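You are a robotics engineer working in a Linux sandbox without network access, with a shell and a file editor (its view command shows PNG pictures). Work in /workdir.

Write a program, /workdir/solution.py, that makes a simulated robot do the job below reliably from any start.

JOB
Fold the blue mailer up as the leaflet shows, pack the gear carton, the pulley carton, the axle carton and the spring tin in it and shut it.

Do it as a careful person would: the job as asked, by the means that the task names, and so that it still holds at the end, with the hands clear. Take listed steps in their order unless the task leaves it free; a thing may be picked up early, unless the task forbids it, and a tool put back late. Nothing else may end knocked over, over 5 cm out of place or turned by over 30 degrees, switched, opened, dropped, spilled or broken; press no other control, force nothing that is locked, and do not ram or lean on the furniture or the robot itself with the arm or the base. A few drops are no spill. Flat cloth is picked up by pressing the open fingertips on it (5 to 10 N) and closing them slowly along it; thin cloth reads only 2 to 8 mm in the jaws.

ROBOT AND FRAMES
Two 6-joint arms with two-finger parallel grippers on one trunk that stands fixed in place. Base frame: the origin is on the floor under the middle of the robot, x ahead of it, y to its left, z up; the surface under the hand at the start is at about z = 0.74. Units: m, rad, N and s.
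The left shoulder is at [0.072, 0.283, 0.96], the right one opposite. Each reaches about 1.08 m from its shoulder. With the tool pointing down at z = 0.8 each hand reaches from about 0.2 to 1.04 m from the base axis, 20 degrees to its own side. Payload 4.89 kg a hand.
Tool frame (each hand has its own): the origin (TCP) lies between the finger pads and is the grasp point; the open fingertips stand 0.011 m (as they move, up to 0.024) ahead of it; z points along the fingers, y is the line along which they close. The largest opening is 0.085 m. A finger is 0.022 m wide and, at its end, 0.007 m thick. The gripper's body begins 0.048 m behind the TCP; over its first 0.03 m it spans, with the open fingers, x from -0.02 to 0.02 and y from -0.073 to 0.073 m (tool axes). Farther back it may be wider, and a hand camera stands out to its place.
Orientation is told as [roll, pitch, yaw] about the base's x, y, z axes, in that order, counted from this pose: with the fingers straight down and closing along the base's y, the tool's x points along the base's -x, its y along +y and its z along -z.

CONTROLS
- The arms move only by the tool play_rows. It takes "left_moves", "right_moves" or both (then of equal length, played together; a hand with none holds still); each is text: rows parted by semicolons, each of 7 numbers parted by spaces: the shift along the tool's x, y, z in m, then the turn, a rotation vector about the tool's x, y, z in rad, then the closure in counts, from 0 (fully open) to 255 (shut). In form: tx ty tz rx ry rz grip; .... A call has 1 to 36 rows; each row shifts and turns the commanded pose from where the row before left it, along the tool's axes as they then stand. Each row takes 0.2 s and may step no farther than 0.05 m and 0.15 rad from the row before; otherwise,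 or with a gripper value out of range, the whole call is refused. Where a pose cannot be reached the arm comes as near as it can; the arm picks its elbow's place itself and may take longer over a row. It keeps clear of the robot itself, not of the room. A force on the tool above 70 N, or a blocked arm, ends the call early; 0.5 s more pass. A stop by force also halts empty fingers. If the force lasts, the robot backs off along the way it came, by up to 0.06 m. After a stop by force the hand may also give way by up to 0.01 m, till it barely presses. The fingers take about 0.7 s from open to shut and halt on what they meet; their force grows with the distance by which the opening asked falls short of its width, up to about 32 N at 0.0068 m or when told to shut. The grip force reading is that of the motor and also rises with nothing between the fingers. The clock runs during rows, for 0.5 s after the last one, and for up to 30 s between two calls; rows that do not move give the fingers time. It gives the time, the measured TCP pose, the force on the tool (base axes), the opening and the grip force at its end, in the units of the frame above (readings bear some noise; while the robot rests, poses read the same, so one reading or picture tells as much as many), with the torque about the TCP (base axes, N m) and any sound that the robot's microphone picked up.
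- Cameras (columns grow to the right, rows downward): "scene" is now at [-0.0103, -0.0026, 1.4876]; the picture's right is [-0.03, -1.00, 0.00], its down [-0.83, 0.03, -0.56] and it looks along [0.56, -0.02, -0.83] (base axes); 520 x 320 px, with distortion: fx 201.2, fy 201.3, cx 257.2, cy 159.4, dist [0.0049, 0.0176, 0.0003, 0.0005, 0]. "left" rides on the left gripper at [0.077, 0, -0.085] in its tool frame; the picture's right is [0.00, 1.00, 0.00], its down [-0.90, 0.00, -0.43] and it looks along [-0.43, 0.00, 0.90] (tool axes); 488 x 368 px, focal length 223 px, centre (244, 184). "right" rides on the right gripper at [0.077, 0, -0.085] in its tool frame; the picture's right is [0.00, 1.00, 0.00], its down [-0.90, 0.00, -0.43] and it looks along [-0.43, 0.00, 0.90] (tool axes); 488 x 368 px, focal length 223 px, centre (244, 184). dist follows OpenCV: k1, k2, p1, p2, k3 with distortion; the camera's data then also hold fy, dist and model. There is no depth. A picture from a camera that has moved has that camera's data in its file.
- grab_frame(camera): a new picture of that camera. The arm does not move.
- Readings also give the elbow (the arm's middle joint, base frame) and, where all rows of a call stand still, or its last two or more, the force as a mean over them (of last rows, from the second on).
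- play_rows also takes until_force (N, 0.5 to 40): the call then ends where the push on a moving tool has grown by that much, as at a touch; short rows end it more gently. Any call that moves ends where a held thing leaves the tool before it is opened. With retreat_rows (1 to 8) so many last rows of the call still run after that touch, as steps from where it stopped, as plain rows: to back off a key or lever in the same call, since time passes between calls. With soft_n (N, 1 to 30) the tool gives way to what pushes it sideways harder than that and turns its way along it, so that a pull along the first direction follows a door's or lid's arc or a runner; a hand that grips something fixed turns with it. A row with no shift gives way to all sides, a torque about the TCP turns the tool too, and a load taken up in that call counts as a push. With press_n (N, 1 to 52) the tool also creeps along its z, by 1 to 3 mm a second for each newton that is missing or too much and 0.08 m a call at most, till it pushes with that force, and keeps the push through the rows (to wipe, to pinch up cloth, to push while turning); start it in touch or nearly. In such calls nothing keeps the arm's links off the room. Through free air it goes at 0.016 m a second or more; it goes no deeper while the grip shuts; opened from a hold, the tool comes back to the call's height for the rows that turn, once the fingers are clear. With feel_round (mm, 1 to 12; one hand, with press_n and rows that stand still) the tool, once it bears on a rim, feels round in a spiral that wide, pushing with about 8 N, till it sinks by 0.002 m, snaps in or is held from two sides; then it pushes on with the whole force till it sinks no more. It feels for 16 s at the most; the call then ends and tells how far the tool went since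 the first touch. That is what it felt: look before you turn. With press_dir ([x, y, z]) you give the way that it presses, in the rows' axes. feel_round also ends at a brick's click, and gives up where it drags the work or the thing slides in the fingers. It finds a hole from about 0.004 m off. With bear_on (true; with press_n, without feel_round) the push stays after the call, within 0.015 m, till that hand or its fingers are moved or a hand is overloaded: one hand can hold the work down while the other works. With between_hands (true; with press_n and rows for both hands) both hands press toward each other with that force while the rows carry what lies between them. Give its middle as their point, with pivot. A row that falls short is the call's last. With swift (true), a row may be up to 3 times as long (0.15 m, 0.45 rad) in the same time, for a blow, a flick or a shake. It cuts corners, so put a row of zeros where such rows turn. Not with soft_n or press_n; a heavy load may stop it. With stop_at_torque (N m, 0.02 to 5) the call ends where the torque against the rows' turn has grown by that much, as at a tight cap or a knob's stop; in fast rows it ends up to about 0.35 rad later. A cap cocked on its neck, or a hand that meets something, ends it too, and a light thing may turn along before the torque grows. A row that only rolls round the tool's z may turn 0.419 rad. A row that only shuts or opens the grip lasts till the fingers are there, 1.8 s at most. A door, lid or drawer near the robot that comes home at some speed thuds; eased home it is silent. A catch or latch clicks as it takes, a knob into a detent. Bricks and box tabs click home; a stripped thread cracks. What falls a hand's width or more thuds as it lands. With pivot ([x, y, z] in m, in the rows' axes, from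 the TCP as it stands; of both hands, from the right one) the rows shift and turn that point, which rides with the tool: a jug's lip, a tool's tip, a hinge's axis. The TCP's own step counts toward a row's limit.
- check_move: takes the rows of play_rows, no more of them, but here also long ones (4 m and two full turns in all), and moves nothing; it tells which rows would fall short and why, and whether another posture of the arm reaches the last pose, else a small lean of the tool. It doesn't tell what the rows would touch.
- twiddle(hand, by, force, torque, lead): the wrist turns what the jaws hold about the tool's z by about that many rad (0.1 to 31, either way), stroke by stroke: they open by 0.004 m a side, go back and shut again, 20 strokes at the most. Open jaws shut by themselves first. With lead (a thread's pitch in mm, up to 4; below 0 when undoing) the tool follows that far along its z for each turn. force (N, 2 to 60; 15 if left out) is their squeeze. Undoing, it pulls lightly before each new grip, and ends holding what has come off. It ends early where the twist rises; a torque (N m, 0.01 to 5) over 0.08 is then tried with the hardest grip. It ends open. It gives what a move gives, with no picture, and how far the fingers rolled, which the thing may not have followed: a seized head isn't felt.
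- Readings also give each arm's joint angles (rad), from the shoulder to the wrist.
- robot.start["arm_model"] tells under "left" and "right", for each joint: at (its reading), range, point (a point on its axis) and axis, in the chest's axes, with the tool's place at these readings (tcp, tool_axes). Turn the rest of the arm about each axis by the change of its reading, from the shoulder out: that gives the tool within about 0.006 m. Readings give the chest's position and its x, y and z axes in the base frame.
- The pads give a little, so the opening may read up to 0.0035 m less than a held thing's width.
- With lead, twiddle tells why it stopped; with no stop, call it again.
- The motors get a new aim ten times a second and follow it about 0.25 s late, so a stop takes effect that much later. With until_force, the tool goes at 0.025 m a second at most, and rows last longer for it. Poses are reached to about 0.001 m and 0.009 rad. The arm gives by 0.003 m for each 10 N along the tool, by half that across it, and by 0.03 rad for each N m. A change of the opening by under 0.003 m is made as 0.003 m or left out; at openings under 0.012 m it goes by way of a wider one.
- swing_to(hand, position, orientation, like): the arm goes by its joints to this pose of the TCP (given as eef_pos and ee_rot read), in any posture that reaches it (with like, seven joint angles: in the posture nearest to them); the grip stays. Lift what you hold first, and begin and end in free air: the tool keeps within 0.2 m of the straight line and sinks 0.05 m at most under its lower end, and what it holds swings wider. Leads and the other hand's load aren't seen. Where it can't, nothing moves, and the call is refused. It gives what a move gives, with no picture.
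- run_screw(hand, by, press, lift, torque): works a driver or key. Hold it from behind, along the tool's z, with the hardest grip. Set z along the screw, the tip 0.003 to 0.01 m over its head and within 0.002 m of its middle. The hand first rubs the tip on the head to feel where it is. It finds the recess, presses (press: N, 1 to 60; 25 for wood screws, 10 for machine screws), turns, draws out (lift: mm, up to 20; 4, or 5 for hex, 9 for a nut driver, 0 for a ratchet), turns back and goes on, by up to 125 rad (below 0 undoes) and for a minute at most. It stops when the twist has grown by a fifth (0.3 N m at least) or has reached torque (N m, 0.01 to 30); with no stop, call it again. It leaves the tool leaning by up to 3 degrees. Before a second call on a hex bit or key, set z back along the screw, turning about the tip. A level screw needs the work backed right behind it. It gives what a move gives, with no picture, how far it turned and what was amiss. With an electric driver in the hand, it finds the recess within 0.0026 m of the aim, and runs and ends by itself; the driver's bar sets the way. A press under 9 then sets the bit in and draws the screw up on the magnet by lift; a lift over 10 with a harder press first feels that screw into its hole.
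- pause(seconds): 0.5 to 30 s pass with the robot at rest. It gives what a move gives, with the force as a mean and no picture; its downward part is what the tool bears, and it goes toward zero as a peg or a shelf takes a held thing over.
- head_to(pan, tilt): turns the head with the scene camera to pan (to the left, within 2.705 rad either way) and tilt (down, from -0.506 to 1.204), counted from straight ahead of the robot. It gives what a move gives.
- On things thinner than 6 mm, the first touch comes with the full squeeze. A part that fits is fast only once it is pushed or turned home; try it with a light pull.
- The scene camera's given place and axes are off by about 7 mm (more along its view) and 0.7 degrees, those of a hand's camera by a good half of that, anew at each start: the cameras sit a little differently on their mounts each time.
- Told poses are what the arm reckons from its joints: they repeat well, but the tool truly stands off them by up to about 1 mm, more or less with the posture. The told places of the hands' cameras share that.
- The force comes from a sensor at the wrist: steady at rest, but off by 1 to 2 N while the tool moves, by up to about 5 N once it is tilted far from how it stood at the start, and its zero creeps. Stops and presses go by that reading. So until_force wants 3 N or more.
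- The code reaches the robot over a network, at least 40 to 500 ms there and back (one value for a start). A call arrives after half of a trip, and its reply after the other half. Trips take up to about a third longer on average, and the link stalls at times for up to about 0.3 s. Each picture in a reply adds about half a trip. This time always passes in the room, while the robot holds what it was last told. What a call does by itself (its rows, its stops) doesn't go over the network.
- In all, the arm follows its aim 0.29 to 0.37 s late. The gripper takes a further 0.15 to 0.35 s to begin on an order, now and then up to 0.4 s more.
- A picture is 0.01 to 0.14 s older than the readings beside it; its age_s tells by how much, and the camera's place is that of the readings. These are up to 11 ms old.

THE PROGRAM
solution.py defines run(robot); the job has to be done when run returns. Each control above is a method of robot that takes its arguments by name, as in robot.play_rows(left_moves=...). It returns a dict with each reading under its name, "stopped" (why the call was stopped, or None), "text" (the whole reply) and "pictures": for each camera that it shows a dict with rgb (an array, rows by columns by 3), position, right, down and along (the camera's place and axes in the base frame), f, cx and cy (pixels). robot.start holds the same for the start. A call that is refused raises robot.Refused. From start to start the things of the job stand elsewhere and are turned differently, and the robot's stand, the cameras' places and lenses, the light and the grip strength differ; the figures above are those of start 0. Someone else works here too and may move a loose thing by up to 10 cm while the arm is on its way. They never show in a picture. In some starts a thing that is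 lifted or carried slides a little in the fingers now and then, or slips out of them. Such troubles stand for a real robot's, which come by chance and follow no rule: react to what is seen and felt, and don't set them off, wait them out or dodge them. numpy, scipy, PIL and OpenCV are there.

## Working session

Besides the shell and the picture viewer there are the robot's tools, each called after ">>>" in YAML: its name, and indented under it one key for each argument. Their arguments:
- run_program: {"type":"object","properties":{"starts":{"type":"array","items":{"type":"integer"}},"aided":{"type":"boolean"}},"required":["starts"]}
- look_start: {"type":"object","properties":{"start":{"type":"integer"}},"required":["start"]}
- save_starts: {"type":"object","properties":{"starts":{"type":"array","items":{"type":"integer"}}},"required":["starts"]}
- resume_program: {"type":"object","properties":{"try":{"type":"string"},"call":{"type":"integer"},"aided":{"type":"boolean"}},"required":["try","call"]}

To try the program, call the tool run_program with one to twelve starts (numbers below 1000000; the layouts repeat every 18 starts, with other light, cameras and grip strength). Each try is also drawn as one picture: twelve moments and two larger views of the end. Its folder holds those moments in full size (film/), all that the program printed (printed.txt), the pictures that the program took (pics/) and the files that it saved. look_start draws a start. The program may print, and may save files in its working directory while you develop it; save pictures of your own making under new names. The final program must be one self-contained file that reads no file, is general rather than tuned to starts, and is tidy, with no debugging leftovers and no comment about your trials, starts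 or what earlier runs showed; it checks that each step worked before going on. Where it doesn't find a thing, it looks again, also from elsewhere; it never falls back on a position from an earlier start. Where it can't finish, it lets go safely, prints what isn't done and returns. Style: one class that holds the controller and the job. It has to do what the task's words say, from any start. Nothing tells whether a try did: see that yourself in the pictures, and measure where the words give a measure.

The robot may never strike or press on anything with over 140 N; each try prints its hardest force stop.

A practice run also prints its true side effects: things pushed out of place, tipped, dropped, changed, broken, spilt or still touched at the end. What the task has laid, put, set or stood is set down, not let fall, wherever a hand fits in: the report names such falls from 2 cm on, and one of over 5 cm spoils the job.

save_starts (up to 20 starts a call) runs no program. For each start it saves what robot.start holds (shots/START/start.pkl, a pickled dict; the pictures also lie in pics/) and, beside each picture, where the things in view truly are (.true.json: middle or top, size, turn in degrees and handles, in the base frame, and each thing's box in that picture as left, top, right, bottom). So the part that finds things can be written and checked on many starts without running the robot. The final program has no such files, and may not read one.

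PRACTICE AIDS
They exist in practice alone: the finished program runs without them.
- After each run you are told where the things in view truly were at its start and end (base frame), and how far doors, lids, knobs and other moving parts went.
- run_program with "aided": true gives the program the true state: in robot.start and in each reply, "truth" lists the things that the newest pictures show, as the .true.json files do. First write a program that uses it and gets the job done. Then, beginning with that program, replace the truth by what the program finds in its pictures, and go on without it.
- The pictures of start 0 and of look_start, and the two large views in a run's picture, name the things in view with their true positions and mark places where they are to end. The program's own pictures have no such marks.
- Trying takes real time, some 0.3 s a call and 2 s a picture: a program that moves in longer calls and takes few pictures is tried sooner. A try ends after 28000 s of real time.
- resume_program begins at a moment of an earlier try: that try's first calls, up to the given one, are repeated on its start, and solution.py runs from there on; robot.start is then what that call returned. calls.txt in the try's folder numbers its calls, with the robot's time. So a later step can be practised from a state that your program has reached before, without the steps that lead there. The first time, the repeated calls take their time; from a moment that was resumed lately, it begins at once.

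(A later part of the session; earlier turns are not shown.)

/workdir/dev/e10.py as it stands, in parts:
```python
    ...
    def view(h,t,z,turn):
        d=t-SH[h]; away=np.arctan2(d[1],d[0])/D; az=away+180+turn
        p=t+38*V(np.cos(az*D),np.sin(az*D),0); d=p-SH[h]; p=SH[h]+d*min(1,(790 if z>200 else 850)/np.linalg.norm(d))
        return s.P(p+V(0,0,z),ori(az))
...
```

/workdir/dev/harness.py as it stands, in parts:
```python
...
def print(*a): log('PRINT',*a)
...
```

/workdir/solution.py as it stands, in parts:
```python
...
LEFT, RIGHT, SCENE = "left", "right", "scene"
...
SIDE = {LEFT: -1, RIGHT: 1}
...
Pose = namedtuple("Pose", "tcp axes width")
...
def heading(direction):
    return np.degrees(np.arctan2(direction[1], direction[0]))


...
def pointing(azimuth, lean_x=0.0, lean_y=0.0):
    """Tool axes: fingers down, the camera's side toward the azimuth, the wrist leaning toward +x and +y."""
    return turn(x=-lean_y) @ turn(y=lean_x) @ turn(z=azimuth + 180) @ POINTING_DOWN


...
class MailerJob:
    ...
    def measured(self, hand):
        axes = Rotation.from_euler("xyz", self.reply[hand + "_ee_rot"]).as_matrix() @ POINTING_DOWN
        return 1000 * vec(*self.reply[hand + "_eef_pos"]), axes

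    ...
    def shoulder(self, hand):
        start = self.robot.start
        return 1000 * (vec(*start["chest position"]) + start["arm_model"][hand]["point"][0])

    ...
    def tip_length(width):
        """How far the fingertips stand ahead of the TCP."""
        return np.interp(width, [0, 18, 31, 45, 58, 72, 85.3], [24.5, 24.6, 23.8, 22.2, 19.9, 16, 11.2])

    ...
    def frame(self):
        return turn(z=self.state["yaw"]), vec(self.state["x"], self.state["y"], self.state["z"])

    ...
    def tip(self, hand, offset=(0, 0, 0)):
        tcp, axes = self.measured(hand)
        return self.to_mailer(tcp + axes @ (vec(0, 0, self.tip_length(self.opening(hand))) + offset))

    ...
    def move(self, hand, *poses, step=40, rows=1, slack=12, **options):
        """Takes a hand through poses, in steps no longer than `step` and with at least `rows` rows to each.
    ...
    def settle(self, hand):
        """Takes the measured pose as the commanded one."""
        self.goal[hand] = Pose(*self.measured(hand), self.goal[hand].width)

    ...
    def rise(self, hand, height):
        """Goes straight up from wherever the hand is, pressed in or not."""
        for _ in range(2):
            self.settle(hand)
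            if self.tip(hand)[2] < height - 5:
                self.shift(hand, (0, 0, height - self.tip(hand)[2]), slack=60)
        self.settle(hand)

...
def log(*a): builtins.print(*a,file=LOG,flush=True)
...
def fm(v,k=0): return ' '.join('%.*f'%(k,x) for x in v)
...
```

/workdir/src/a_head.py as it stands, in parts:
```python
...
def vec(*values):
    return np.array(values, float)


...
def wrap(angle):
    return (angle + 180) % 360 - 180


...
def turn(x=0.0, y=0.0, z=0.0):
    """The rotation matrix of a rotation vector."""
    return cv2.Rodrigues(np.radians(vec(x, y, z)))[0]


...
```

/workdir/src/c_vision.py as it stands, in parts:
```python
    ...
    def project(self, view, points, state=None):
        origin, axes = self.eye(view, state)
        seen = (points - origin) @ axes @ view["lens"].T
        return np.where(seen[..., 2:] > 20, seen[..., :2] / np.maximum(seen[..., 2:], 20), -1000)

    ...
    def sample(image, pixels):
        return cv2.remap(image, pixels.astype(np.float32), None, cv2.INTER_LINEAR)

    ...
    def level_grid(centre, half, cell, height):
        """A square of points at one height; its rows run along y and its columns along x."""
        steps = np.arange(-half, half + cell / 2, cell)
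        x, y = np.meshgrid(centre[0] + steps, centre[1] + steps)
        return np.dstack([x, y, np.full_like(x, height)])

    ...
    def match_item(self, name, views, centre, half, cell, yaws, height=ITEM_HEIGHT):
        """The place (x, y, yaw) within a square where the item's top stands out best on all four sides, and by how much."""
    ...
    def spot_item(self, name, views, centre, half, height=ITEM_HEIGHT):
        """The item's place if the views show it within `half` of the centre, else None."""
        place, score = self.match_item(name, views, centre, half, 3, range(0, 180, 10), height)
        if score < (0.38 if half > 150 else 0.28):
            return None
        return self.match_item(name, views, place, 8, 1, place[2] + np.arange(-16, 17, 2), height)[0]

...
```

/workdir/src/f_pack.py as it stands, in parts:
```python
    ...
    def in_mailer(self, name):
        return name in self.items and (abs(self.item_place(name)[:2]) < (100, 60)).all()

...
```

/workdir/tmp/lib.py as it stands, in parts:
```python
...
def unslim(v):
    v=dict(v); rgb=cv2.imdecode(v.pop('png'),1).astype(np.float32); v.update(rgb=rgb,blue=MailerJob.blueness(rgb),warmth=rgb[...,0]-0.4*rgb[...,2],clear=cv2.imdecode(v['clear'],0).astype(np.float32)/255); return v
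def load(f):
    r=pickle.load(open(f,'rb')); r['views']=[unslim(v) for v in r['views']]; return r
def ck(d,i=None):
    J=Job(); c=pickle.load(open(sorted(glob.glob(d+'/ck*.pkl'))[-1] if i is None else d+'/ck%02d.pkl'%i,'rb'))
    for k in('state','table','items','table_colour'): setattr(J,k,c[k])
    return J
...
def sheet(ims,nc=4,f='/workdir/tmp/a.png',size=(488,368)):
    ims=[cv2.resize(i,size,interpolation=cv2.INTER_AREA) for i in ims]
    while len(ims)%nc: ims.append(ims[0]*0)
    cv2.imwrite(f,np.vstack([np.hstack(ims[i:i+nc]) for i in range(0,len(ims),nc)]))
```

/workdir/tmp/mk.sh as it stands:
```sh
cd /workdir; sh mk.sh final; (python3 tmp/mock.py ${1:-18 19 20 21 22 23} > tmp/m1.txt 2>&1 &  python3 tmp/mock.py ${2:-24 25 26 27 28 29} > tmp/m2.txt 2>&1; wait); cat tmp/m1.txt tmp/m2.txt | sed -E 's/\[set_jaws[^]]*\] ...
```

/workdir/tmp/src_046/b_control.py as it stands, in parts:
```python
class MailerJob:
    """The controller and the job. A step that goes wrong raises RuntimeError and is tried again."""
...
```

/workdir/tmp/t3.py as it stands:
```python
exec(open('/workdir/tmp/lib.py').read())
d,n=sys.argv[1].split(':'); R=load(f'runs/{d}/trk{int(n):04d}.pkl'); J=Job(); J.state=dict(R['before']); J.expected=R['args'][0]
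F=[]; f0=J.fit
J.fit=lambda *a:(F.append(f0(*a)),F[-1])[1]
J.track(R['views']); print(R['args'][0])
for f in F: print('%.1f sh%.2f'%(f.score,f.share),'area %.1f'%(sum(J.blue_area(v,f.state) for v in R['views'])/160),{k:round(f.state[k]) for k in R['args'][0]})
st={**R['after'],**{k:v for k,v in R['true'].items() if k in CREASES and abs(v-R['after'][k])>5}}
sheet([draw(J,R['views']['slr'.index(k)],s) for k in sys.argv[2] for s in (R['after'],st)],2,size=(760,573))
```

```bash
cd /workdir; cat > tmp/q2.py <<'E'
exec(open('/workdir/tmp/lib.py').read())
ims=[]
for a in ('047_start77:0596','047_start95:0602','047_start98:0479','046_start78:0507','047_start94:0579','047_start105:0550'):
    d,f=a.split(':'); J=ck('runs/'+d); r=load(f'runs/{d}/itm{f}_p.pkl'); J.state=r['state']; J.items=r['items']; n,c,half,h=r['args']; t=r['true']; v=r['views'][0]
    tt=vec(1000*t['centre'][0],1000*t['centre'][1],t['yaw'])
    g=J.level_grid((0,0),60,.4,0)@turn(z=tt[2]).T+(*tt[:2],J.state['z']+h-2); px=J.project(v,g)
    rgb=J.sample(v['rgb'],px); ims.append(np.uint8(rgb)[::-1,:,::-1])
    N=rgb/J.table_colour['left']
    print(a,J.table_colour['left'],'in',N[110:120,110:190].mean((0,1)),'side',N[130:170,20:60].mean((0,1)),N[130:170,240:280].mean((0,1)),N[30:70,130:170].mean((0,1)),N[230:270,130:170].mean((0,1)))
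sheet(ims,6,size=(250,250))
E
python3 tmp/q2.py
```

```text
047_start77:0596 [214.49 191.86 154.98] in [0.97 0.99 1.03] side [0.25 0.39 0.65] [0.06 0.11 0.21] [0.68 0.55 0.95] [0.31 0.34 0.39]
047_start95:0602 [198.12 184.02 159.01] in [1.04 1.07 1.09] side [0.31 0.48 0.81] [0.1  0.17 0.32] [0.58 0.48 0.8 ] [0.25 0.29 0.37]
047_start98:0479 [217.97 203.75 174.64] in [1.03 1.06 1.1 ] side [0.3  0.46 0.77] [0.09 0.15 0.28] [0.67 0.55 0.93] [0.5  0.55 0.67]
046_start78:0507 [237.81 220.05 176.89] in [1.07 1.15 1.36] side [0.3  0.46 0.77] [0.12 0.2  0.36] [0.76 0.71 1.04] [0.41 0.46 0.56]
047_start94:0579 [233.51 211.55 173.83] in [1.09 1.2  1.46] side [0.13 0.2  0.35] [0.4  0.61 1.01] [0.68 0.77 0.94] [0.86 0.8  1.2 ]
047_start105:0550 [230.02 204.43 164.75] in [0.93 0.95 0.99] side [0.1  0.16 0.3 ] [0.28 0.43 0.74] [0.46 0.51 0.62] [0.63 0.57 0.87]
```

View /workdir/tmp/a.png

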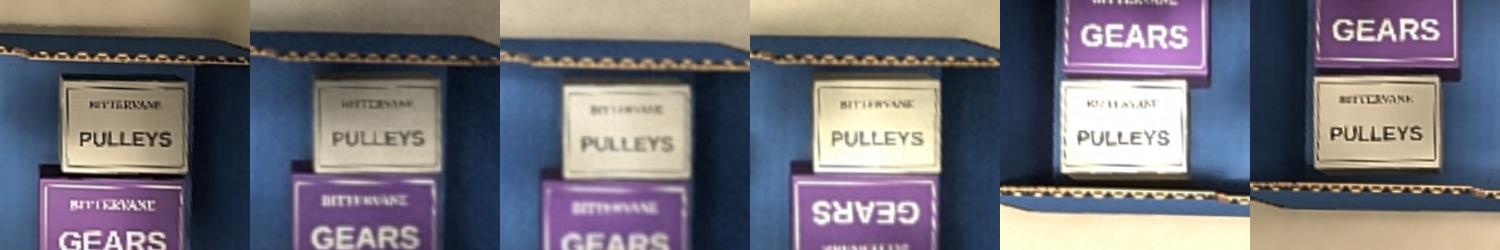

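```bash
cd /workdir; cat > tmp/q.py <<'E'
exec(open('/workdir/tmp/lib.py').read())
old=MailerJob.item_colour
def mk(fn):
    def new(self,name,view):
        ch=cv2.split((cv2.GaussianBlur(view["rgb"], (0, 0), 0.6) / self.table_colour[view["camera"]]).astype(np.float32))
        return fn(*ch).astype(np.float32)
    return new
K=lambda n:np.ones((n,n),np.uint8)
cl=lambda x,n:cv2.morphologyEx(x,cv2.MORPH_CLOSE,K(n)); op=lambda x,n:cv2.morphologyEx(x,cv2.MORPH_OPEN,K(n))
V_=[old,
 mk(lambda r,g,b:cl(np.clip((np.minimum(r,g)-0.38)/0.3,0,1),5)),
 mk(lambda r,g,b:np.clip((np.minimum(r,g)/(b+0.2)-0.4)/0.25,0,1)),
 mk(lambda r,g,b:op(np.clip((np.minimum(r,g)/(b+0.2)-0.4)/0.25,0,1),5)),
 mk(lambda r,g,b:np.clip((np.minimum(r,g)/(b+0.5)-0.35)/0.25,0,1.2)),
 mk(lambda r,g,b:np.clip((np.minimum(r,g)-0.4*b-0.12)/0.35,0,1.2)),
]
res={k:[] for k in range(len(V_))}
for d in sorted(glob.glob('runs/04[4-7]_*')):
    fs=sorted(glob.glob(d+'/itm*_p.pkl'))
    if not fs: continue
    try: J=ck(d)
    except Exception: continue
    for f in fs:
        r=pickle.load(open(f,'rb')); J.state=r['state']; J.items=r['items']; n,c,half,h=r['args']; t=r['true']
        if not t or not J.in_mailer(n) or half>40 or '94/itm0579' in f: continue
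        V=[unslim(v) for v in r['views']]
        for k,fn in enumerate(V_):
            MailerJob.item_colour=fn
            sc=J.match_item(n,V,c,half,3,range(0,180,10),h)[1]
            p=J.spot_item(n,V,c,half,h)
            e=(99,99) if p is None else (np.hypot(p[0]-1000*t['centre'][0],p[1]-1000*t['centre'][1]),abs(wrap(2*(p[2]-t['yaw']))/2))
            res[k].append((*e,sc))
for k in res: a=np.array(res[k]); print(k,len(a),np.percentile(a,[0,50,95,100],axis=0).round(2).tolist())
E
timeout 550 python3 tmp/q.py
```

```text
0 141 [[0.07, 0.0, 0.35], [1.44, 1.0, 1.0], [13.05, 11.0, 1.49], [17.3, 90.0, 1.8]]
1 141 [[0.07, 0.0, 0.18], [1.25, 1.0, 0.47], [3.0, 10.0, 0.72], [99.0, 99.0, 0.77]]
2 141 [[0.11, 0.0, 0.28], [2.44, 1.0, 0.56], [5.04, 3.0, 0.68], [99.0, 99.0, 0.74]]
3 141 [[0.11, 0.0, 0.3], [2.45, 1.0, 0.62], [5.04, 3.0, 0.74], [7.11, 15.0, 0.8]]
4 141 [[0.07, 0.0, 0.31], [1.34, 1.0, 0.76], [3.47, 1.0, 0.87], [5.65, 19.0, 0.89]]
5 141 [[0.07, 0.0, 0.34], [1.58, 1.0, 0.77], [3.47, 1.0, 0.87], [5.43, 7.0, 0.91]]
```

```bash
cd /workdir; cp -r src tmp/src_047; cat mk.sh; cat > dev/exp_drag.py <<'E'

class Exp(Dev):
    def drag_flat(s,way):
        play=s.play
        def mine(paths,**o):
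            if len(paths)<2: return play(paths,**o)
            st=play(paths,**o); log('RESULT',st[:60]); 
            for k in range(3):
                # back to the start and again, in other manners
                for h in SIDE: s.settle(h)
                up={h:[s.goal[h]._replace(tcp=s.goal[h].tcp+(0,0,28-s.tip(h)[2]))] for h in SIDE}
                for h in SIDE: s.move(h,up[h][0],paths[h][0])
                if k==0:
                    for i in range(0,len(paths[LEFT])-5,2):
                        st=play({h:p[i:i+2] for h,p in paths.items()}); log('  R',fm(s.tip(RIGHT),1),'e',fm((s.measured(RIGHT)[0]-s.goal[RIGHT].tcp)@s.frame[0],1),'q',fm(s.reply['right_joint angles'],3),'M',fm(s.reply['right_moment'],2))
                        if st or i>13: break
                else:
                    st=play({h:p[:15] for h,p in paths.items()}); log('RESULT',st[:60])
            raise KeyboardInterrupt
        s.play=mine; super().drag_flat(way)
Dev=Exp
E
sh mk.sh "RESUME='/workdir/runs/047_start98/ck02.pkl'"; cat dev/exp_drag.py >> solution.py; tail -25 solution.py | head -8
```

```text
# mk.sh [dev settings...]: final build with no args = "final"
cd /workdir; cat src/a_head.py src/b_control.py src/c_vision.py src/d_plan.py src/e_fold.py src/f_pack.py src/g_job.py > solution.py
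if [ "$1" != final ]; then cat dev/harness.py >> solution.py; for a in "$@"; do echo "Dev.$a" >> solution.py; done; fi
python3 -m py_compile solution.py && echo built
built
    except KeyboardInterrupt: pass
    except Exception: log('CRASH',traceback.format_exc()); return
    J.look(SCENE,LEFT,RIGHT); log('END sim %.0f'%J.reply['time'],{SHORT.get(k,k):round(v) for k,v in J.true_state().items()},{k[0]:fm(J.to_mailer(1000*vec(*J.truth[k]['centre']))) for k in ITEMS if k in J.truth})
Dev.RESUME='/workdir/runs/047_start98/ck02.pkl'

class Exp(Dev):
    def drag_flat(s,way):
        play=s.play
```

>>> resume_program:
  try: "047_start98"
  call: 70
  aided: true

```text
start 98: the program ran to its end; ended at 222 s after 31 calls; force stops 2, the hardest at 70 N; side effects: mailer right inner is still touched; mailer left roll is still touched; mailer left inner is still touched; picture: runs/048_start98/film.png
truly, at the start (base frame, m): blue mailer middle [0.39, -0.137, 0.741], turned -113.0 degrees; gear carton middle [0.251, 0.169, 0.749], turned 71.0 degrees; blue mailer inside top [0.394, -0.138, 0.743], turned -113.0 degrees; pulley carton middle [0.673, 0.102, 0.749], turned 31.0 degrees; axle carton middle [0.564, 0.102, 0.748], turned 127.0 degrees; spring tin middle [0.372, 0.161, 0.749], turned -112.0 degrees; door lever middle [0.922, 0.411, 1.021], turned to -0.0 degrees (shut 0.0, open 40.0); blue mailer lid middle [0.56, -0.209, 0.741], turned to -0.0 degrees (shut 90.0, open 0.0); blue mailer back wall middle [0.476, -0.173, 0.741], turned to -0.0 degrees (shut 90.0, open 0.0); blue mailer right lid wing middle [0.514, -0.32, 0.741], turned to 0.0 degrees (shut 90.0, open 0.0); blue mailer right back ear middle [0.423, -0.294, 0.741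], turned to 0.0 degrees (shut 90.0, open 0.0); blue mailer tuck flap middle [0.641, -0.243, 0.741], turned to -0.0 degrees (shut 90.0, open 0.0); blue mailer left lid wing middle [0.608, -0.098, 0.741], turned to 0.0 degrees (shut 90.0, open 0.0); blue mailer right outer wall middle [0.335, -0.265, 0.741], turned to 0.0 degrees (shut 90.0, open 0.0); leaflet middle [0.792, -0.183, 0.873], turned -90.0 degrees; blue mailer left back ear middle [0.526, -0.05, 0.741], turned to 0.0 degrees (shut 90.0, open 0.0)
truly, at the end (base frame, m): blue mailer middle [0.448, -0.143, 0.742], turned -93.0 degrees; gear carton middle [0.251, 0.169, 0.749], turned 71.0 degrees; blue mailer inside top [0.452, -0.143, 0.743], turned -93.0 degrees; pulley carton middle [0.673, 0.102, 0.749], turned 31.0 degrees; axle carton middle [0.564, 0.102, 0.748], turned 127.0 degrees; spring tin middle [0.372, 0.161, 0.749], turned -112.0 degrees; blue mailer right wall top middle [0.438, -0.317, 0.741], turned to -1.0 degrees (shut 90.0, open 0.0); blue mailer right inner wall middle [0.436, -0.352, 0.741], turned to 1.1 degrees (shut 90.0, open 0.0); blue mailer left inner wall middle [0.46, 0.066, 0.741], turned to 0.8 degrees (shut 90.0, open 0.0); blue mailer left front ear middle [0.364, -0.005, 0.742], turned to 0.1 degrees (shut 90.0, open 0.0); blue mailer right front ear middle [0.349, -0.27, 0.742], turned to 0.2 degrees (shut 90.0, open 0.0); blue mailer right outer wall middle [0.44, -0.283, 0.742], turned to -0.0 degrees (shut 90.0, open 0.0); blue mailer left outer wall middle [0.456, -0.003, 0.742], turned to -0.0 degrees (shut 90.0, open 0.0); blue mailer right back ear middle [0.516, -0.279, 0.768], turned to 0.2 degrees (shut 90.0, open 0.0); blue mailer left back ear middle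 [0.531, -0.015, 0.768], turned to 0.1 degrees (shut 90.0, open 0.0); blue mailer right lid wing middle [0.544, -0.269, 0.857], turned to 0.3 degrees (shut 90.0, open 0.0)
truly, parts that move: door lever turns from 0 (shut) to 40 (open) degrees: -0 at the start, -0 to -0 on the way, -0 at the end; blue mailer lid turns from 90 (shut) to 0 (open) degrees: -0 at the start, -0 to 35 on the way, 16.4 at the end; blue mailer back wall turns from 90 (shut) to 0 (open) degrees: -0 at the start, -1.7 to 121.5 on the way, 67 at the end; blue mailer right lid wing turns from 90 (shut) to 0 (open) degrees: 0 at the start, 0 to 0.4 on the way, 0.3 at the end; blue mailer right back ear turns from 90 (shut) to 0 (open) degrees: 0 at the start, 0 to 0.2 on the way, 0.2 at the end; blue mailer tuck flap turns from 90 (shut) to 0 (open) degrees: -0 at the start, -0 to 0.3 on the way, 0.2 at the end; blue mailer left lid wing turns from 90 (shut) to 0 (open) degrees: 0 at the start, -0.9 to 6.1 on the way, 1.5 at the end; blue mailer right outer wall turns from 90 (shut) to 0 (open) degrees: 0 at the start, 0 to 0.1 on the way, -0 at the end
```

```bash
cd /workdir; grep -A40 "^PLAN" runs/048_start98/log.txt | cut -c1-170
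```

```text
PLAN front wall 8 357 -140 -92 -> 437 -150 -87 5.5s
#78 park L -470.0 51.4 299.2 e -0.4 -0.4 -0.8 F -0 -0 1 w0 o -1 -1 -0 
#79 park R 392.4 62.4 300.0 e -0.1 -0.2 -0.0 F -0 0 -0 w0 o -0 -1 1 
#80 mine L -190.2 -1.1 27.2 e -0.3 -1.1 -0.8 F 0 0 1 w0 o -0 0 -0 
#81 mine R 190.2 -0.7 28.3 e 0.2 -0.7 0.3 F -0 1 0 w0 o 0 0 1 
#82 mine L -190.4 7.9 3.0 e -11.7 -55.4 -165.0 F -0 1 2 w0 o -0 -2 2 stopped in row 11 (right hand): the force on the tool passed its limit at 70 N (the readings are from
RESULT stopped in row 11 (right hand): the force on the tool passed
#83 mine L -189.5 -0.9 27.8 e 0.4 -0.7 -0.2 F -0 -0 0 w0 o 0 -0 4 
#84 mine R 190.3 -0.8 27.1 e 0.3 -0.8 -0.9 F -0 0 -0 w0 o -1 0 0 
#85 mine L -189.7 -1.3 17.5 e 0.2 -1.1 -0.5 F -0 0 0 w0 o -0 0 0 
  R 190.2 -0.4 18.0 e 0.2 -0.4 -0.0 q -0.157 0.042 0.000 2.695 2.735 1.571 -0.422 M -0.04 0.06 0.02
#86 mine L -189.6 -1.1 3.3 e 0.3 -0.9 0.3 F -0 -0 2 w0 o -0 0 -0 
  R 190.1 -0.1 2.5 e 0.1 -0.1 -0.5 q -0.157 0.122 0.000 2.705 2.827 1.571 -0.422 M 0.00 0.08 0.03
#87 mine L -189.6 -1.0 2.9 e 0.3 -0.8 4.9 F -2 -2 14 w0 o -0 -2 15 
  R 190.1 -0.1 2.1 e 0.1 -0.1 4.1 q -0.157 0.126 0.000 2.705 2.833 1.571 -0.422 M -0.01 0.13 0.04
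#88 mine L -189.5 2.1 2.8 e 0.6 -2.3 4.8 F 0 -6 15 w0 o 2 -6 17 
  R 190.0 2.9 2.2 e 0.1 -1.8 4.2 q -0.154 0.133 0.000 2.695 2.824 1.574 -0.417 M 0.05 0.20 -0.04
#89 mine L -190.1 10.9 2.7 e 0.3 -3.0 4.7 F -0 -7 14 w0 o -0 -2 16 
  R 189.8 13.6 2.0 e 0.3 -0.5 4.0 q -0.150 0.150 0.000 2.670 2.822 1.571 -0.415 M -0.06 0.16 0.01
#90 mine L -190.1 20.8 2.9 e 0.7 -2.6 4.9 F -1 -6 13 w0 o 0 -6 17 
  R 189.5 21.9 2.1 e 0.3 -1.6 4.1 q -0.145 0.166 0.000 2.646 2.810 1.573 -0.410 M -0.05 0.15 -0.01
#91 mine L -190.4 29.8 2.7 e 0.7 -2.9 4.7 F -0 -6 14 w0 o 1 -8 18 
  R 189.1 30.5 2.2 e 0.2 -2.3 4.2 q -0.140 0.180 0.000 2.621 2.798 1.573 -0.403 M -0.02 0.14 -0.02
#92 mine L -190.9 39.7 2.8 e 0.6 -2.4 4.8 F -0 -6 13 w0 o 1 -6 16 
  R 188.8 40.7 2.1 e 0.3 -1.6 4.1 q -0.136 0.197 0.000 2.597 2.791 1.573 -0.400 M 0.01 0.08 0.01
#93 mine L -190.0 0.7 22.7 e -0.0 0.6 -5.3 F -0 0 0 w0 o 2 -7 18 
#94 mine R 189.4 0.8 23.0 e -0.6 0.7 -5.0 F 0 -0 -1 w0 o 0 0 0 
#95 mine L -189.6 11.2 3.1 e 1.9 -26.5 5.1 F -2 2 4 w0 o 0 -1 5 stopped in row 12 (right hand): the force on the tool passed its limit at 70 N (the readings are from afte
RESULT stopped in row 12 (right hand): the force on the tool passed
#96 mine L -190.7 -1.2 27.1 e -0.6 -1.1 -0.9 F -0 0 0 w0 o 0 0 5 
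#97 mine R 190.2 -0.9 26.3 e 0.2 -1.0 -1.7 F -0 1 0 w0 o -0 -0 0 
#98 mine L -190.5 34.2 2.7 e 0.8 -3.2 4.7 F -1 -9 18 w0 o 1 -6 17 
RESULT 
END sim 221 {'lfe': 0, 'lbe': 0, 'low': 0, 'lr': -1, 'liw': 1, 'rfe': 0, 'rbe': 0, 'row': 0, 'rr': -1, 'riw': 1, 'rw': 0, 'x': 448, 'y': -143, 'yaw': -93} {'g': '-305 -11
```

```bash
cd /workdir; cat > dev/exp_drag.py <<'E'

class Exp(Dev):
    def drag_flat(s,way):
        for name,width,depth,sub,lean in (('base',0,-2,1,0),('open',50,-2,1,0),('slow',0,-2,2,0),('light',0,0,1,0),('open',50,-2,1,0),('base',0,-2,1,0)):
            stops=0
            for k in range(3):
                s.expected={}; s.locate(); paths={}
                for h in SIDE:
                    base=vec(*{LEFT:(363,50),RIGHT:(350,-330)}[h],s.state['z']); axes=pointing(heading(s.shoulder(h)-base))
                    P=lambda dx,z:Pose(base+(dx,0,z+s.tip_length(width)),axes,width)
                    s.settle(h); s.move(h,P(0,60)); s.move(h,P(0,28),rows=4)
                    xs=list(np.arange(0,31,5/sub))
                    paths[h]=[P(0,z) for z in (28,18,9,3,depth,depth)]+[P(x,depth) for x in xs+xs[::-1]]+[P(0,depth+u) for u in (0,15,30)]
                st=s.play(paths); stops+=bool(st)
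                for h in SIDE: s.rise(h,60)
            log('RESULT',name,stops)
        raise KeyboardInterrupt
    def locate(s):
        if s.n<78: return super().locate()
Dev=Exp
E
sh mk.sh "RESUME='/workdir/runs/047_start98/ck02.pkl'"; cat dev/exp_drag.py >> solution.py
```

```text
built
```

>>> resume_program:
  try: "047_start98"
  call: 70

```text
start 98: the program ran to its end; ended at 434 s after 137 calls; force stops 6, the hardest at 70 N; side effects: none; picture: runs/049_start98/film.png
truly, at the start (base frame, m): blue mailer middle [0.39, -0.137, 0.741], turned -113.0 degrees; gear carton middle [0.251, 0.169, 0.749], turned 71.0 degrees; blue mailer inside top [0.394, -0.138, 0.743], turned -113.0 degrees; pulley carton middle [0.673, 0.102, 0.749], turned 31.0 degrees; axle carton middle [0.564, 0.102, 0.748], turned 127.0 degrees; spring tin middle [0.372, 0.161, 0.749], turned -112.0 degrees; door lever middle [0.922, 0.411, 1.021], turned to -0.0 degrees (shut 0.0, open 40.0); blue mailer lid middle [0.56, -0.209, 0.741], turned to -0.0 degrees (shut 90.0, open 0.0); blue mailer back wall middle [0.476, -0.173, 0.741], turned to -0.0 degrees (shut 90.0, open 0.0); blue mailer right lid wing middle [0.514, -0.32, 0.741], turned to 0.0 degrees (shut 90.0, open 0.0); blue mailer right back ear middle [0.423, -0.294, 0.741], turned to 0.0 degrees (shut 90.0, open 0.0); blue mailer tuck flap middle [0.641, -0.243, 0.741], turned to -0.0 degrees (shut 90.0, open 0.0); blue mailer left lid wing middle [0.608, -0.098, 0.741], turned to 0.0 degrees (shut 90.0, open 0.0); blue mailer right outer wall middle [0.335, -0.265, 0.741], turned to 0.0 degrees (shut 90.0, open 0.0); leaflet middle [0.792, -0.183, 0.873], turned -90.0 degrees; blue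 mailer left back ear middle [0.526, -0.05, 0.741], turned to 0.0 degrees (shut 90.0, open 0.0)
truly, at the end (base frame, m): blue mailer middle [0.421, -0.154, 0.741], turned -98.0 degrees; gear carton middle [0.251, 0.169, 0.749], turned 71.0 degrees; blue mailer inside top [0.425, -0.155, 0.743], turned -98.0 degrees; pulley carton middle [0.673, 0.102, 0.749], turned 31.0 degrees; axle carton middle [0.564, 0.102, 0.748], turned 127.0 degrees; spring tin middle [0.372, 0.161, 0.749], turned -112.0 degrees; blue mailer right wall top middle [0.396, -0.327, 0.742], turned to -0.7 degrees (shut 90.0, open 0.0); blue mailer right inner wall middle [0.391, -0.361, 0.742], turned to 0.7 degrees (shut 90.0, open 0.0); blue mailer right outer wall middle [0.401, -0.293, 0.742], turned to 0.1 degrees (shut 90.0, open 0.0); blue mailer left front ear middle [0.35, -0.01, 0.742], turned to 0.0 degrees (shut 90.0, open 0.0); blue mailer right front ear middle [0.311, -0.272, 0.742], turned to 0.1 degrees (shut 90.0, open 0.0); blue mailer left inner wall middle [0.451, 0.053, 0.742], turned to 0.1 degrees (shut 90.0, open 0.0); blue mailer left wall top middle [0.446, 0.019, 0.742], turned to -0.1 degrees (shut 90.0, open 0.0); blue mailer left outer wall middle [0.441, -0.016, 0.742], turned to 0.1 degrees (shut 90.0, open 0.0); blue mailer right back ear middle [0.478, -0.296, 0.768], turned to 0.1 degrees (shut 90.0, open 0.0); blue mailer right lid wing middle [0.514, -0.289, 0.854], turned to 0.3 degrees (shut 90.0, open 0.0)
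truly, parts that move: door lever turns from 0 (shut) to 40 (open) degrees: -0 at the start, -0 to -0 on the way, -0 at the end; blue mailer lid turns from 90 (shut) to 0 (open) degrees: -0 at the start, -0 to 16.4 on the way, 16.4 at the end; blue mailer back wall turns from 90 (shut) to 0 (open) degrees: -0 at the start, -0 to 67.2 on the way, 67.1 at the end; blue mailer right lid wing turns from 90 (shut) to 0 (open) degrees: 0 at the start, 0 to 0.4 on the way, 0.3 at the end; blue mailer right back ear turns from 90 (shut) to 0 (open) degrees: 0 at the start, 0 to 0.2 on the way, 0.1 at the end; blue mailer tuck flap turns from 90 (shut) to 0 (open) degrees: -0 at the start, -0 to 0.2 on the way, 0.2 at the end; blue mailer left lid wing turns from 90 (shut) to 0 (open) degrees: 0 at the start, 0 to 1.5 on the way, 1.4 at the end; blue mailer right outer wall turns from 90 (shut) to 0 (open) degrees: 0 at the start, 0 to 0.1 on the way, 0.1 at the end
```

```bash
cd /workdir; grep -E "RESULT|CRASH|stopped" runs/049_start98/log.txt | cut -c1-130
```

```text
#71 rise L -177.9 -0.6 65.0 e -3.0 -0.7 -80.2 F 0 0 -1 w69 o -1 -0 -0 stopped in row 3 (left hand): the held thing left the tool; 
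#90 drag_flat L -190.4 17.5 3.1 e -0.2 18.5 -24.9 F 0 1 2 w0 o -1 -2 5 stopped in row 13 (right hand): the force on the tool passe
RESULT base 1
RESULT open 0
RESULT slow 0
#153 drag_flat L -189.8 8.7 3.0 e 0.3 9.7 -27.0 F -0 0 1 w0 o -0 -2 2 stopped in row 11 (right hand): the force on the tool passed
#160 drag_flat L -189.9 17.5 3.1 e 0.3 18.5 -26.9 F 0 0 2 w0 o -0 -2 6 stopped in row 13 (right hand): the force on the tool passe
RESULT light 2
RESULT open 0
#188 drag_flat L -190.1 8.5 0.2 e 0.3 9.3 -27.8 F -1 1 2 w0 o -0 -1 4 stopped in row 11 (right hand): the force on the tool passed
#195 drag_flat L -189.6 8.4 0.1 e 0.6 9.3 -27.9 F -0 1 1 w0 o 0 -1 5 stopped in row 11 (right hand): the force on the tool passed 
#202 drag_flat L -190.6 6.0 0.2 e -0.4 7.0 -27.8 F -0 0 1 w0 o 0 -0 2 stopped in row 11 (left hand): the force on the tool passed 
RESULT base 3
```

```bash
cd /workdir; python3 tmp/t3.py 047_start98:625 lr; python3 tmp/t3.py 047_start99:580 lr;  python3 tmp/t3.py 047_start92:611 lr
```

```text
{'lid': np.float64(91.5852854651942), 'tuck': 88}
510.7 sh0.66 area 390.8 {'lid': 89, 'tuck': 88}
519.6 sh0.73 area 390.4 {'lid': 78, 'tuck': 89}
488.5 sh0.68 area 383.3 {'lid': 58, 'tuck': 74}
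333.9 sh0.48 area 315.2 {'lid': 36, 'tuck': 71}
175.4 sh0.42 area 187.6 {'lid': -2, 'tuck': 65}
189.5 sh0.46 area 182.7 {'lid': -12, 'tuck': 59}
198.2 sh0.48 area 180.4 {'lid': -36, 'tuck': 51}
{'lid': np.float64(90.47060540342287), 'tuck': 88}
433.8 sh0.60 area 356.6 {'lid': 88, 'tuck': 88}
448.1 sh0.69 area 355.3 {'lid': 76, 'tuck': 89}
347.3 sh0.47 area 336.1 {'lid': 48, 'tuck': 75}
328.8 sh0.45 area 326.1 {'lid': 42, 'tuck': 68}
152.0 sh0.38 area 177.6 {'lid': 9, 'tuck': 62}
156.1 sh0.43 area 162.1 {'lid': -12, 'tuck': 55}
165.4 sh0.46 area 157.4 {'lid': -33, 'tuck': 49}
{'lid': np.float64(91.62292641098058), 'tuck': 88}
476.4 sh0.66 area 364.1 {'lid': 88, 'tuck': 87}
498.9 sh0.75 area 363.4 {'lid': 75, 'tuck': 89}
468.0 sh0.68 area 356.5 {'lid': 57, 'tuck': 78}
313.6 sh0.47 area 298.8 {'lid': 37, 'tuck': 72}
144.4 sh0.38 area 177.2 {'lid': 7, 'tuck': 67}
147.8 sh0.43 area 156.2 {'lid': -10, 'tuck': 61}
136.8 sh0.46 area 127.8 {'lid': -35, 'tuck': 53}
```

View /workdir/tmp/a.png

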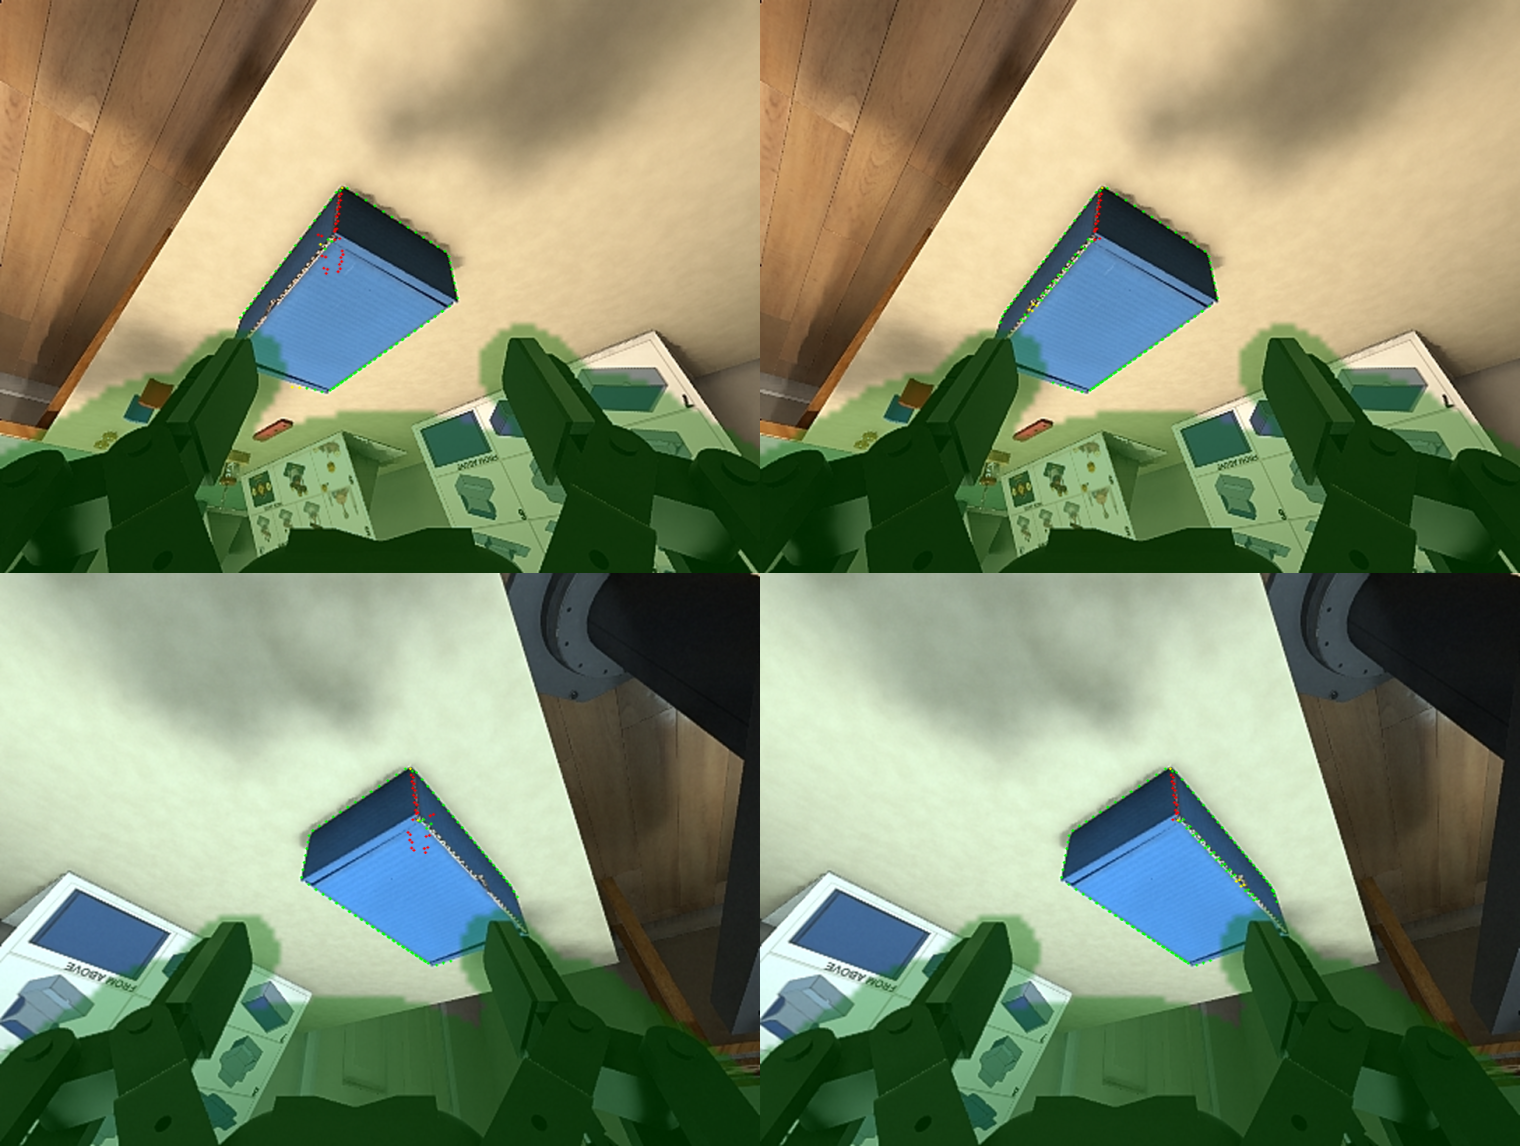

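```bash
cd /workdir; for d in runs/04[67]_*; do echo -n "${d#runs/}: "; awk '/^=== [0-9]/{st=$2} /heard/{sub(/.*heard: /,""); gsub(/, /,"+"); printf "%s:%s ", st, $0}' $d/log.txt; echo; done; d=runs/047_start91; n=$(grep -n "^=== 2" $d/log.txt | cut -d: -f1); m=$(grep -n "^=== 3" $d/log.txt | cut -d: -f1); sed -n "$n,${m}p" $d/log.txt | grep -E "raise_front|feel_edge|touch_down R|PRINT|TRK.* 0\.[5-9]s|bear_down" | cut -c1-150 | tail -48
```

```text
046_start72: 9:click+click 10:click+click 
046_start73: 9:click+click 10:click+click 
046_start75: 9:click+click 10:click+click 
046_start77: 9:click+click 10:click+click 
046_start78: 9:click+click 10:click+click 
046_start79: 9:click+click 10:click+click 17:thud 
046_start82: 9:click+click 10:click+click 
046_start83: 9:click+click 10:click+click 
046_start84: 9:click+click 10:click+click 
046_start85: 9:click+click 10:click+click 
046_start86: 9:click+click 10:click+click 
046_start88: 9:click+click 10:click+click 
047_start105: 9:click+click 10:click+click 
047_start107: 9:click+click 10:click+click 
047_start73: 9:click+click 10:click+click 
047_start75: 9:click+click 10:click+click 
047_start77: 9:click+click 10:click+click 
047_start91: 9:click+click 10:click+click 
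047_start92: 9:click+click 10:click+click 
047_start93: 
047_start94: 9:click+click 10:click+click 
047_start95: 9:click+click 10:click+click 
047_start98: 9:click+click 10:click+click 
047_start99: 9:click+click 10:click+click 
#167 touch_down R -85.2 -134.7 -0.3 e -0.3 0.9 6.7 F 0 -1 1 w0 o -3 -4 15 stopped in row 11 (right hand): the force on the tool passed its limit at 70
#168 feel_edge R -84.3 -132.3 -0.1 e 0.9 -2.5 0.7 F 3 -9 6 w0 o -2 0 14 
#169 feel_edge R -84.5 -131.1 -0.2 e 0.8 -3.1 0.6 F 3 -10 6 w0 o -1 1 14 
#170 feel_edge R -84.1 -129.8 -0.1 e 1.2 -3.4 0.7 F 2 -11 6 w0 o -1 2 14 
#171 feel_edge R -84.0 -128.8 -0.2 e 1.2 -3.6 0.6 F 5 -12 7 w0 o -1 3 14 
#172 feel_edge R -83.8 -127.8 -0.1 e 1.5 -3.5 0.7 F 3 -12 6 w0 o -1 4 14 
#173 feel_edge R -84.0 -125.6 -0.3 e 1.2 -2.2 0.5 F 6 -13 18 w0 o -3 4 14 
#174 feel_edge R -84.1 -125.6 -0.2 e 1.1 -2.8 0.6 F 5 -9 5 w0 o -3 4 14 
#175 feel_edge R -83.8 -124.7 -0.2 e 1.4 -3.7 0.6 F 3 -12 7 w0 o -2 5 13 
#176 feel_edge R -83.6 -124.3 -0.3 e 1.6 -4.1 0.5 F 6 -14 7 w0 o -2 6 13 
#177 feel_edge R -83.8 -123.5 -0.2 e 1.4 -4.0 0.6 F 5 -14 7 w0 o -2 6 13 
#178 raise_front R -84.5 -107.3 30.0 e 0.4 0.2 -0.3 F 0 0 -0 w0 o -1 4 14 
#179 raise_front R -84.7 -135.6 1.6 e 0.3 -0.1 0.4 F -0 0 0 w0 o -1 3 14 
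#180 raise_front R -85.0 -106.7 39.2 e -0.0 -0.4 -0.0 F -0 -0 0 w0 o -0 4 13 
#181 raise_front R -69.7 -18.7 17.7 e 0.2 -0.9 0.2 F -0 -0 -0 w0 o -1 3 15 
#183 raise_front R -84.2 -106.2 130.9 e 0.8 -0.7 0.9 F -0 0 -0 w0 o -1 3 14 
TRK #187 0.7s sh0.43 @ 498 -445 -103 err -0.3 -0.2 -0.5 front=8(-2) back=61 lid=11?  
PRINT Mishap in raising the front wall: the fold did not stay.
TRK #197 0.8s sh0.50 @ 498 -445 -102 err -0.4 -0.1 -0.2 front=4? back=61? lid=11?  
#213 bear_down L -178.3 0.8 7.5 e 0.9 0.9 -3.4 F 2 -5 39 w78 o -0 0 -0 
#217 raise_front R -84.8 -140.2 119.7 e 0.2 0.3 -0.3 F -0 1 -0 w0 o 5 -6 43 
#219 touch_down R -84.2 -135.3 -0.0 e 0.8 0.2 7.0 F -0 0 0 w0 o -2 -3 12 stopped in row 11 (right hand): the force on the tool passed its limit at 70 
#220 feel_edge R -84.2 -130.7 -0.1 e 0.0 -0.4 0.4 F 0 -3 3 w0 o 3 -0 9 
#221 feel_edge R -83.6 -128.4 -0.2 e 0.5 -1.5 0.3 F 3 -6 4 w0 o 1 1 9 
#222 feel_edge R -83.8 -127.4 -0.2 e 0.4 -2.8 0.3 F 3 -8 5 w0 o 1 2 9 
#223 feel_edge R -83.5 -125.5 -0.2 e 0.7 -2.7 0.3 F 2 -9 5 w0 o -0 2 8 
#224 feel_edge R -83.6 -123.7 -0.2 e 0.6 -2.5 0.3 F 4 -9 5 w0 o 0 3 8 
#225 feel_edge R -83.6 -121.7 -0.4 e 0.6 -2.1 0.1 F 3 -8 5 w0 o 0 2 8 
#226 feel_edge R -83.7 -120.2 -0.4 e 0.5 -2.3 0.1 F 3 -9 5 w0 o -0 2 8 
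#227 feel_edge R -83.7 -118.8 -0.2 e 0.5 -2.4 0.3 F 3 -8 6 w0 o 0 3 8 
#228 feel_edge R -83.5 -117.1 -0.2 e 0.6 -2.4 0.3 F 4 -9 6 w0 o 1 3 8 
#229 feel_edge R -83.6 -115.2 -0.4 e 0.5 -2.1 0.1 F 3 -8 6 w0 o 1 3 8 
#230 feel_edge R -83.5 -114.0 -0.4 e 0.7 -2.8 0.1 F 4 -9 6 w0 o 0 3 8 
PRINT Mishap in raising the front wall: the fingertip did not meet the card's edge.
TRK #241 0.7s sh0.52 @ 535 -447 -98 err -1.1 -0.4 -0.4 front=5? back=60? lid=10?  
#257 bear_down L -176.7 1.6 7.5 e 2.3 1.6 -3.3 F 3 -6 37 w77 o 0 0 -0 
#261 raise_front R -84.9 -140.1 119.4 e 0.2 0.4 -0.6 F -0 0 0 w0 o 10 -6 43 
#263 touch_down R -84.0 -135.0 -0.2 e 1.1 0.5 6.8 F 2 0 2 w0 o 9 -6 43 
#264 feel_edge R -84.3 -134.2 -0.3 e 0.7 -3.5 0.4 F 1 -10 5 w0 o 11 -5 42 
#265 feel_edge R -84.1 -133.5 -0.3 e 0.9 -4.0 0.4 F 3 -12 6 w0 o 9 -5 44 
#266 feel_edge R -84.1 -133.4 -0.3 e 0.9 -4.6 0.4 F 3 -12 6 w0 o 9 -5 44 
#267 feel_edge R -84.1 -133.0 -0.3 e 0.9 -4.9 0.4 F 3 -14 7 w0 o 9 -4 44 
#268 raise_front R -84.5 -113.5 36.0 e 0.5 1.2 -0.2 F 0 1 0 w0 o 8 -4 44 
#269 raise_front R -84.6 -135.2 1.1 e 0.5 0.3 -0.2 F -0 1 0 w0 o 8 -5 45 
#270 raise_front R -84.3 -109.5 40.8 e 0.8 -3.1 1.6 F 2 -13 8 w0 o 7 -1 44 
#271 raise_front R -70.0 -21.4 28.2 e 0.1 -3.6 10.7 F -1 -18 30 w0 o 8 -0 43 
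#273 raise_front R -84.6 -105.0 129.7 e 0.4 0.5 -0.3 F 0 0 0 w0 o 6 -2 44 
TRK #277 0.8s sh0.59 @ 544 -447 -97 err 0.1 -0.7 0.0 front=89 back=61 lid=10? lfe=-19(-2) rfe=-19  
```

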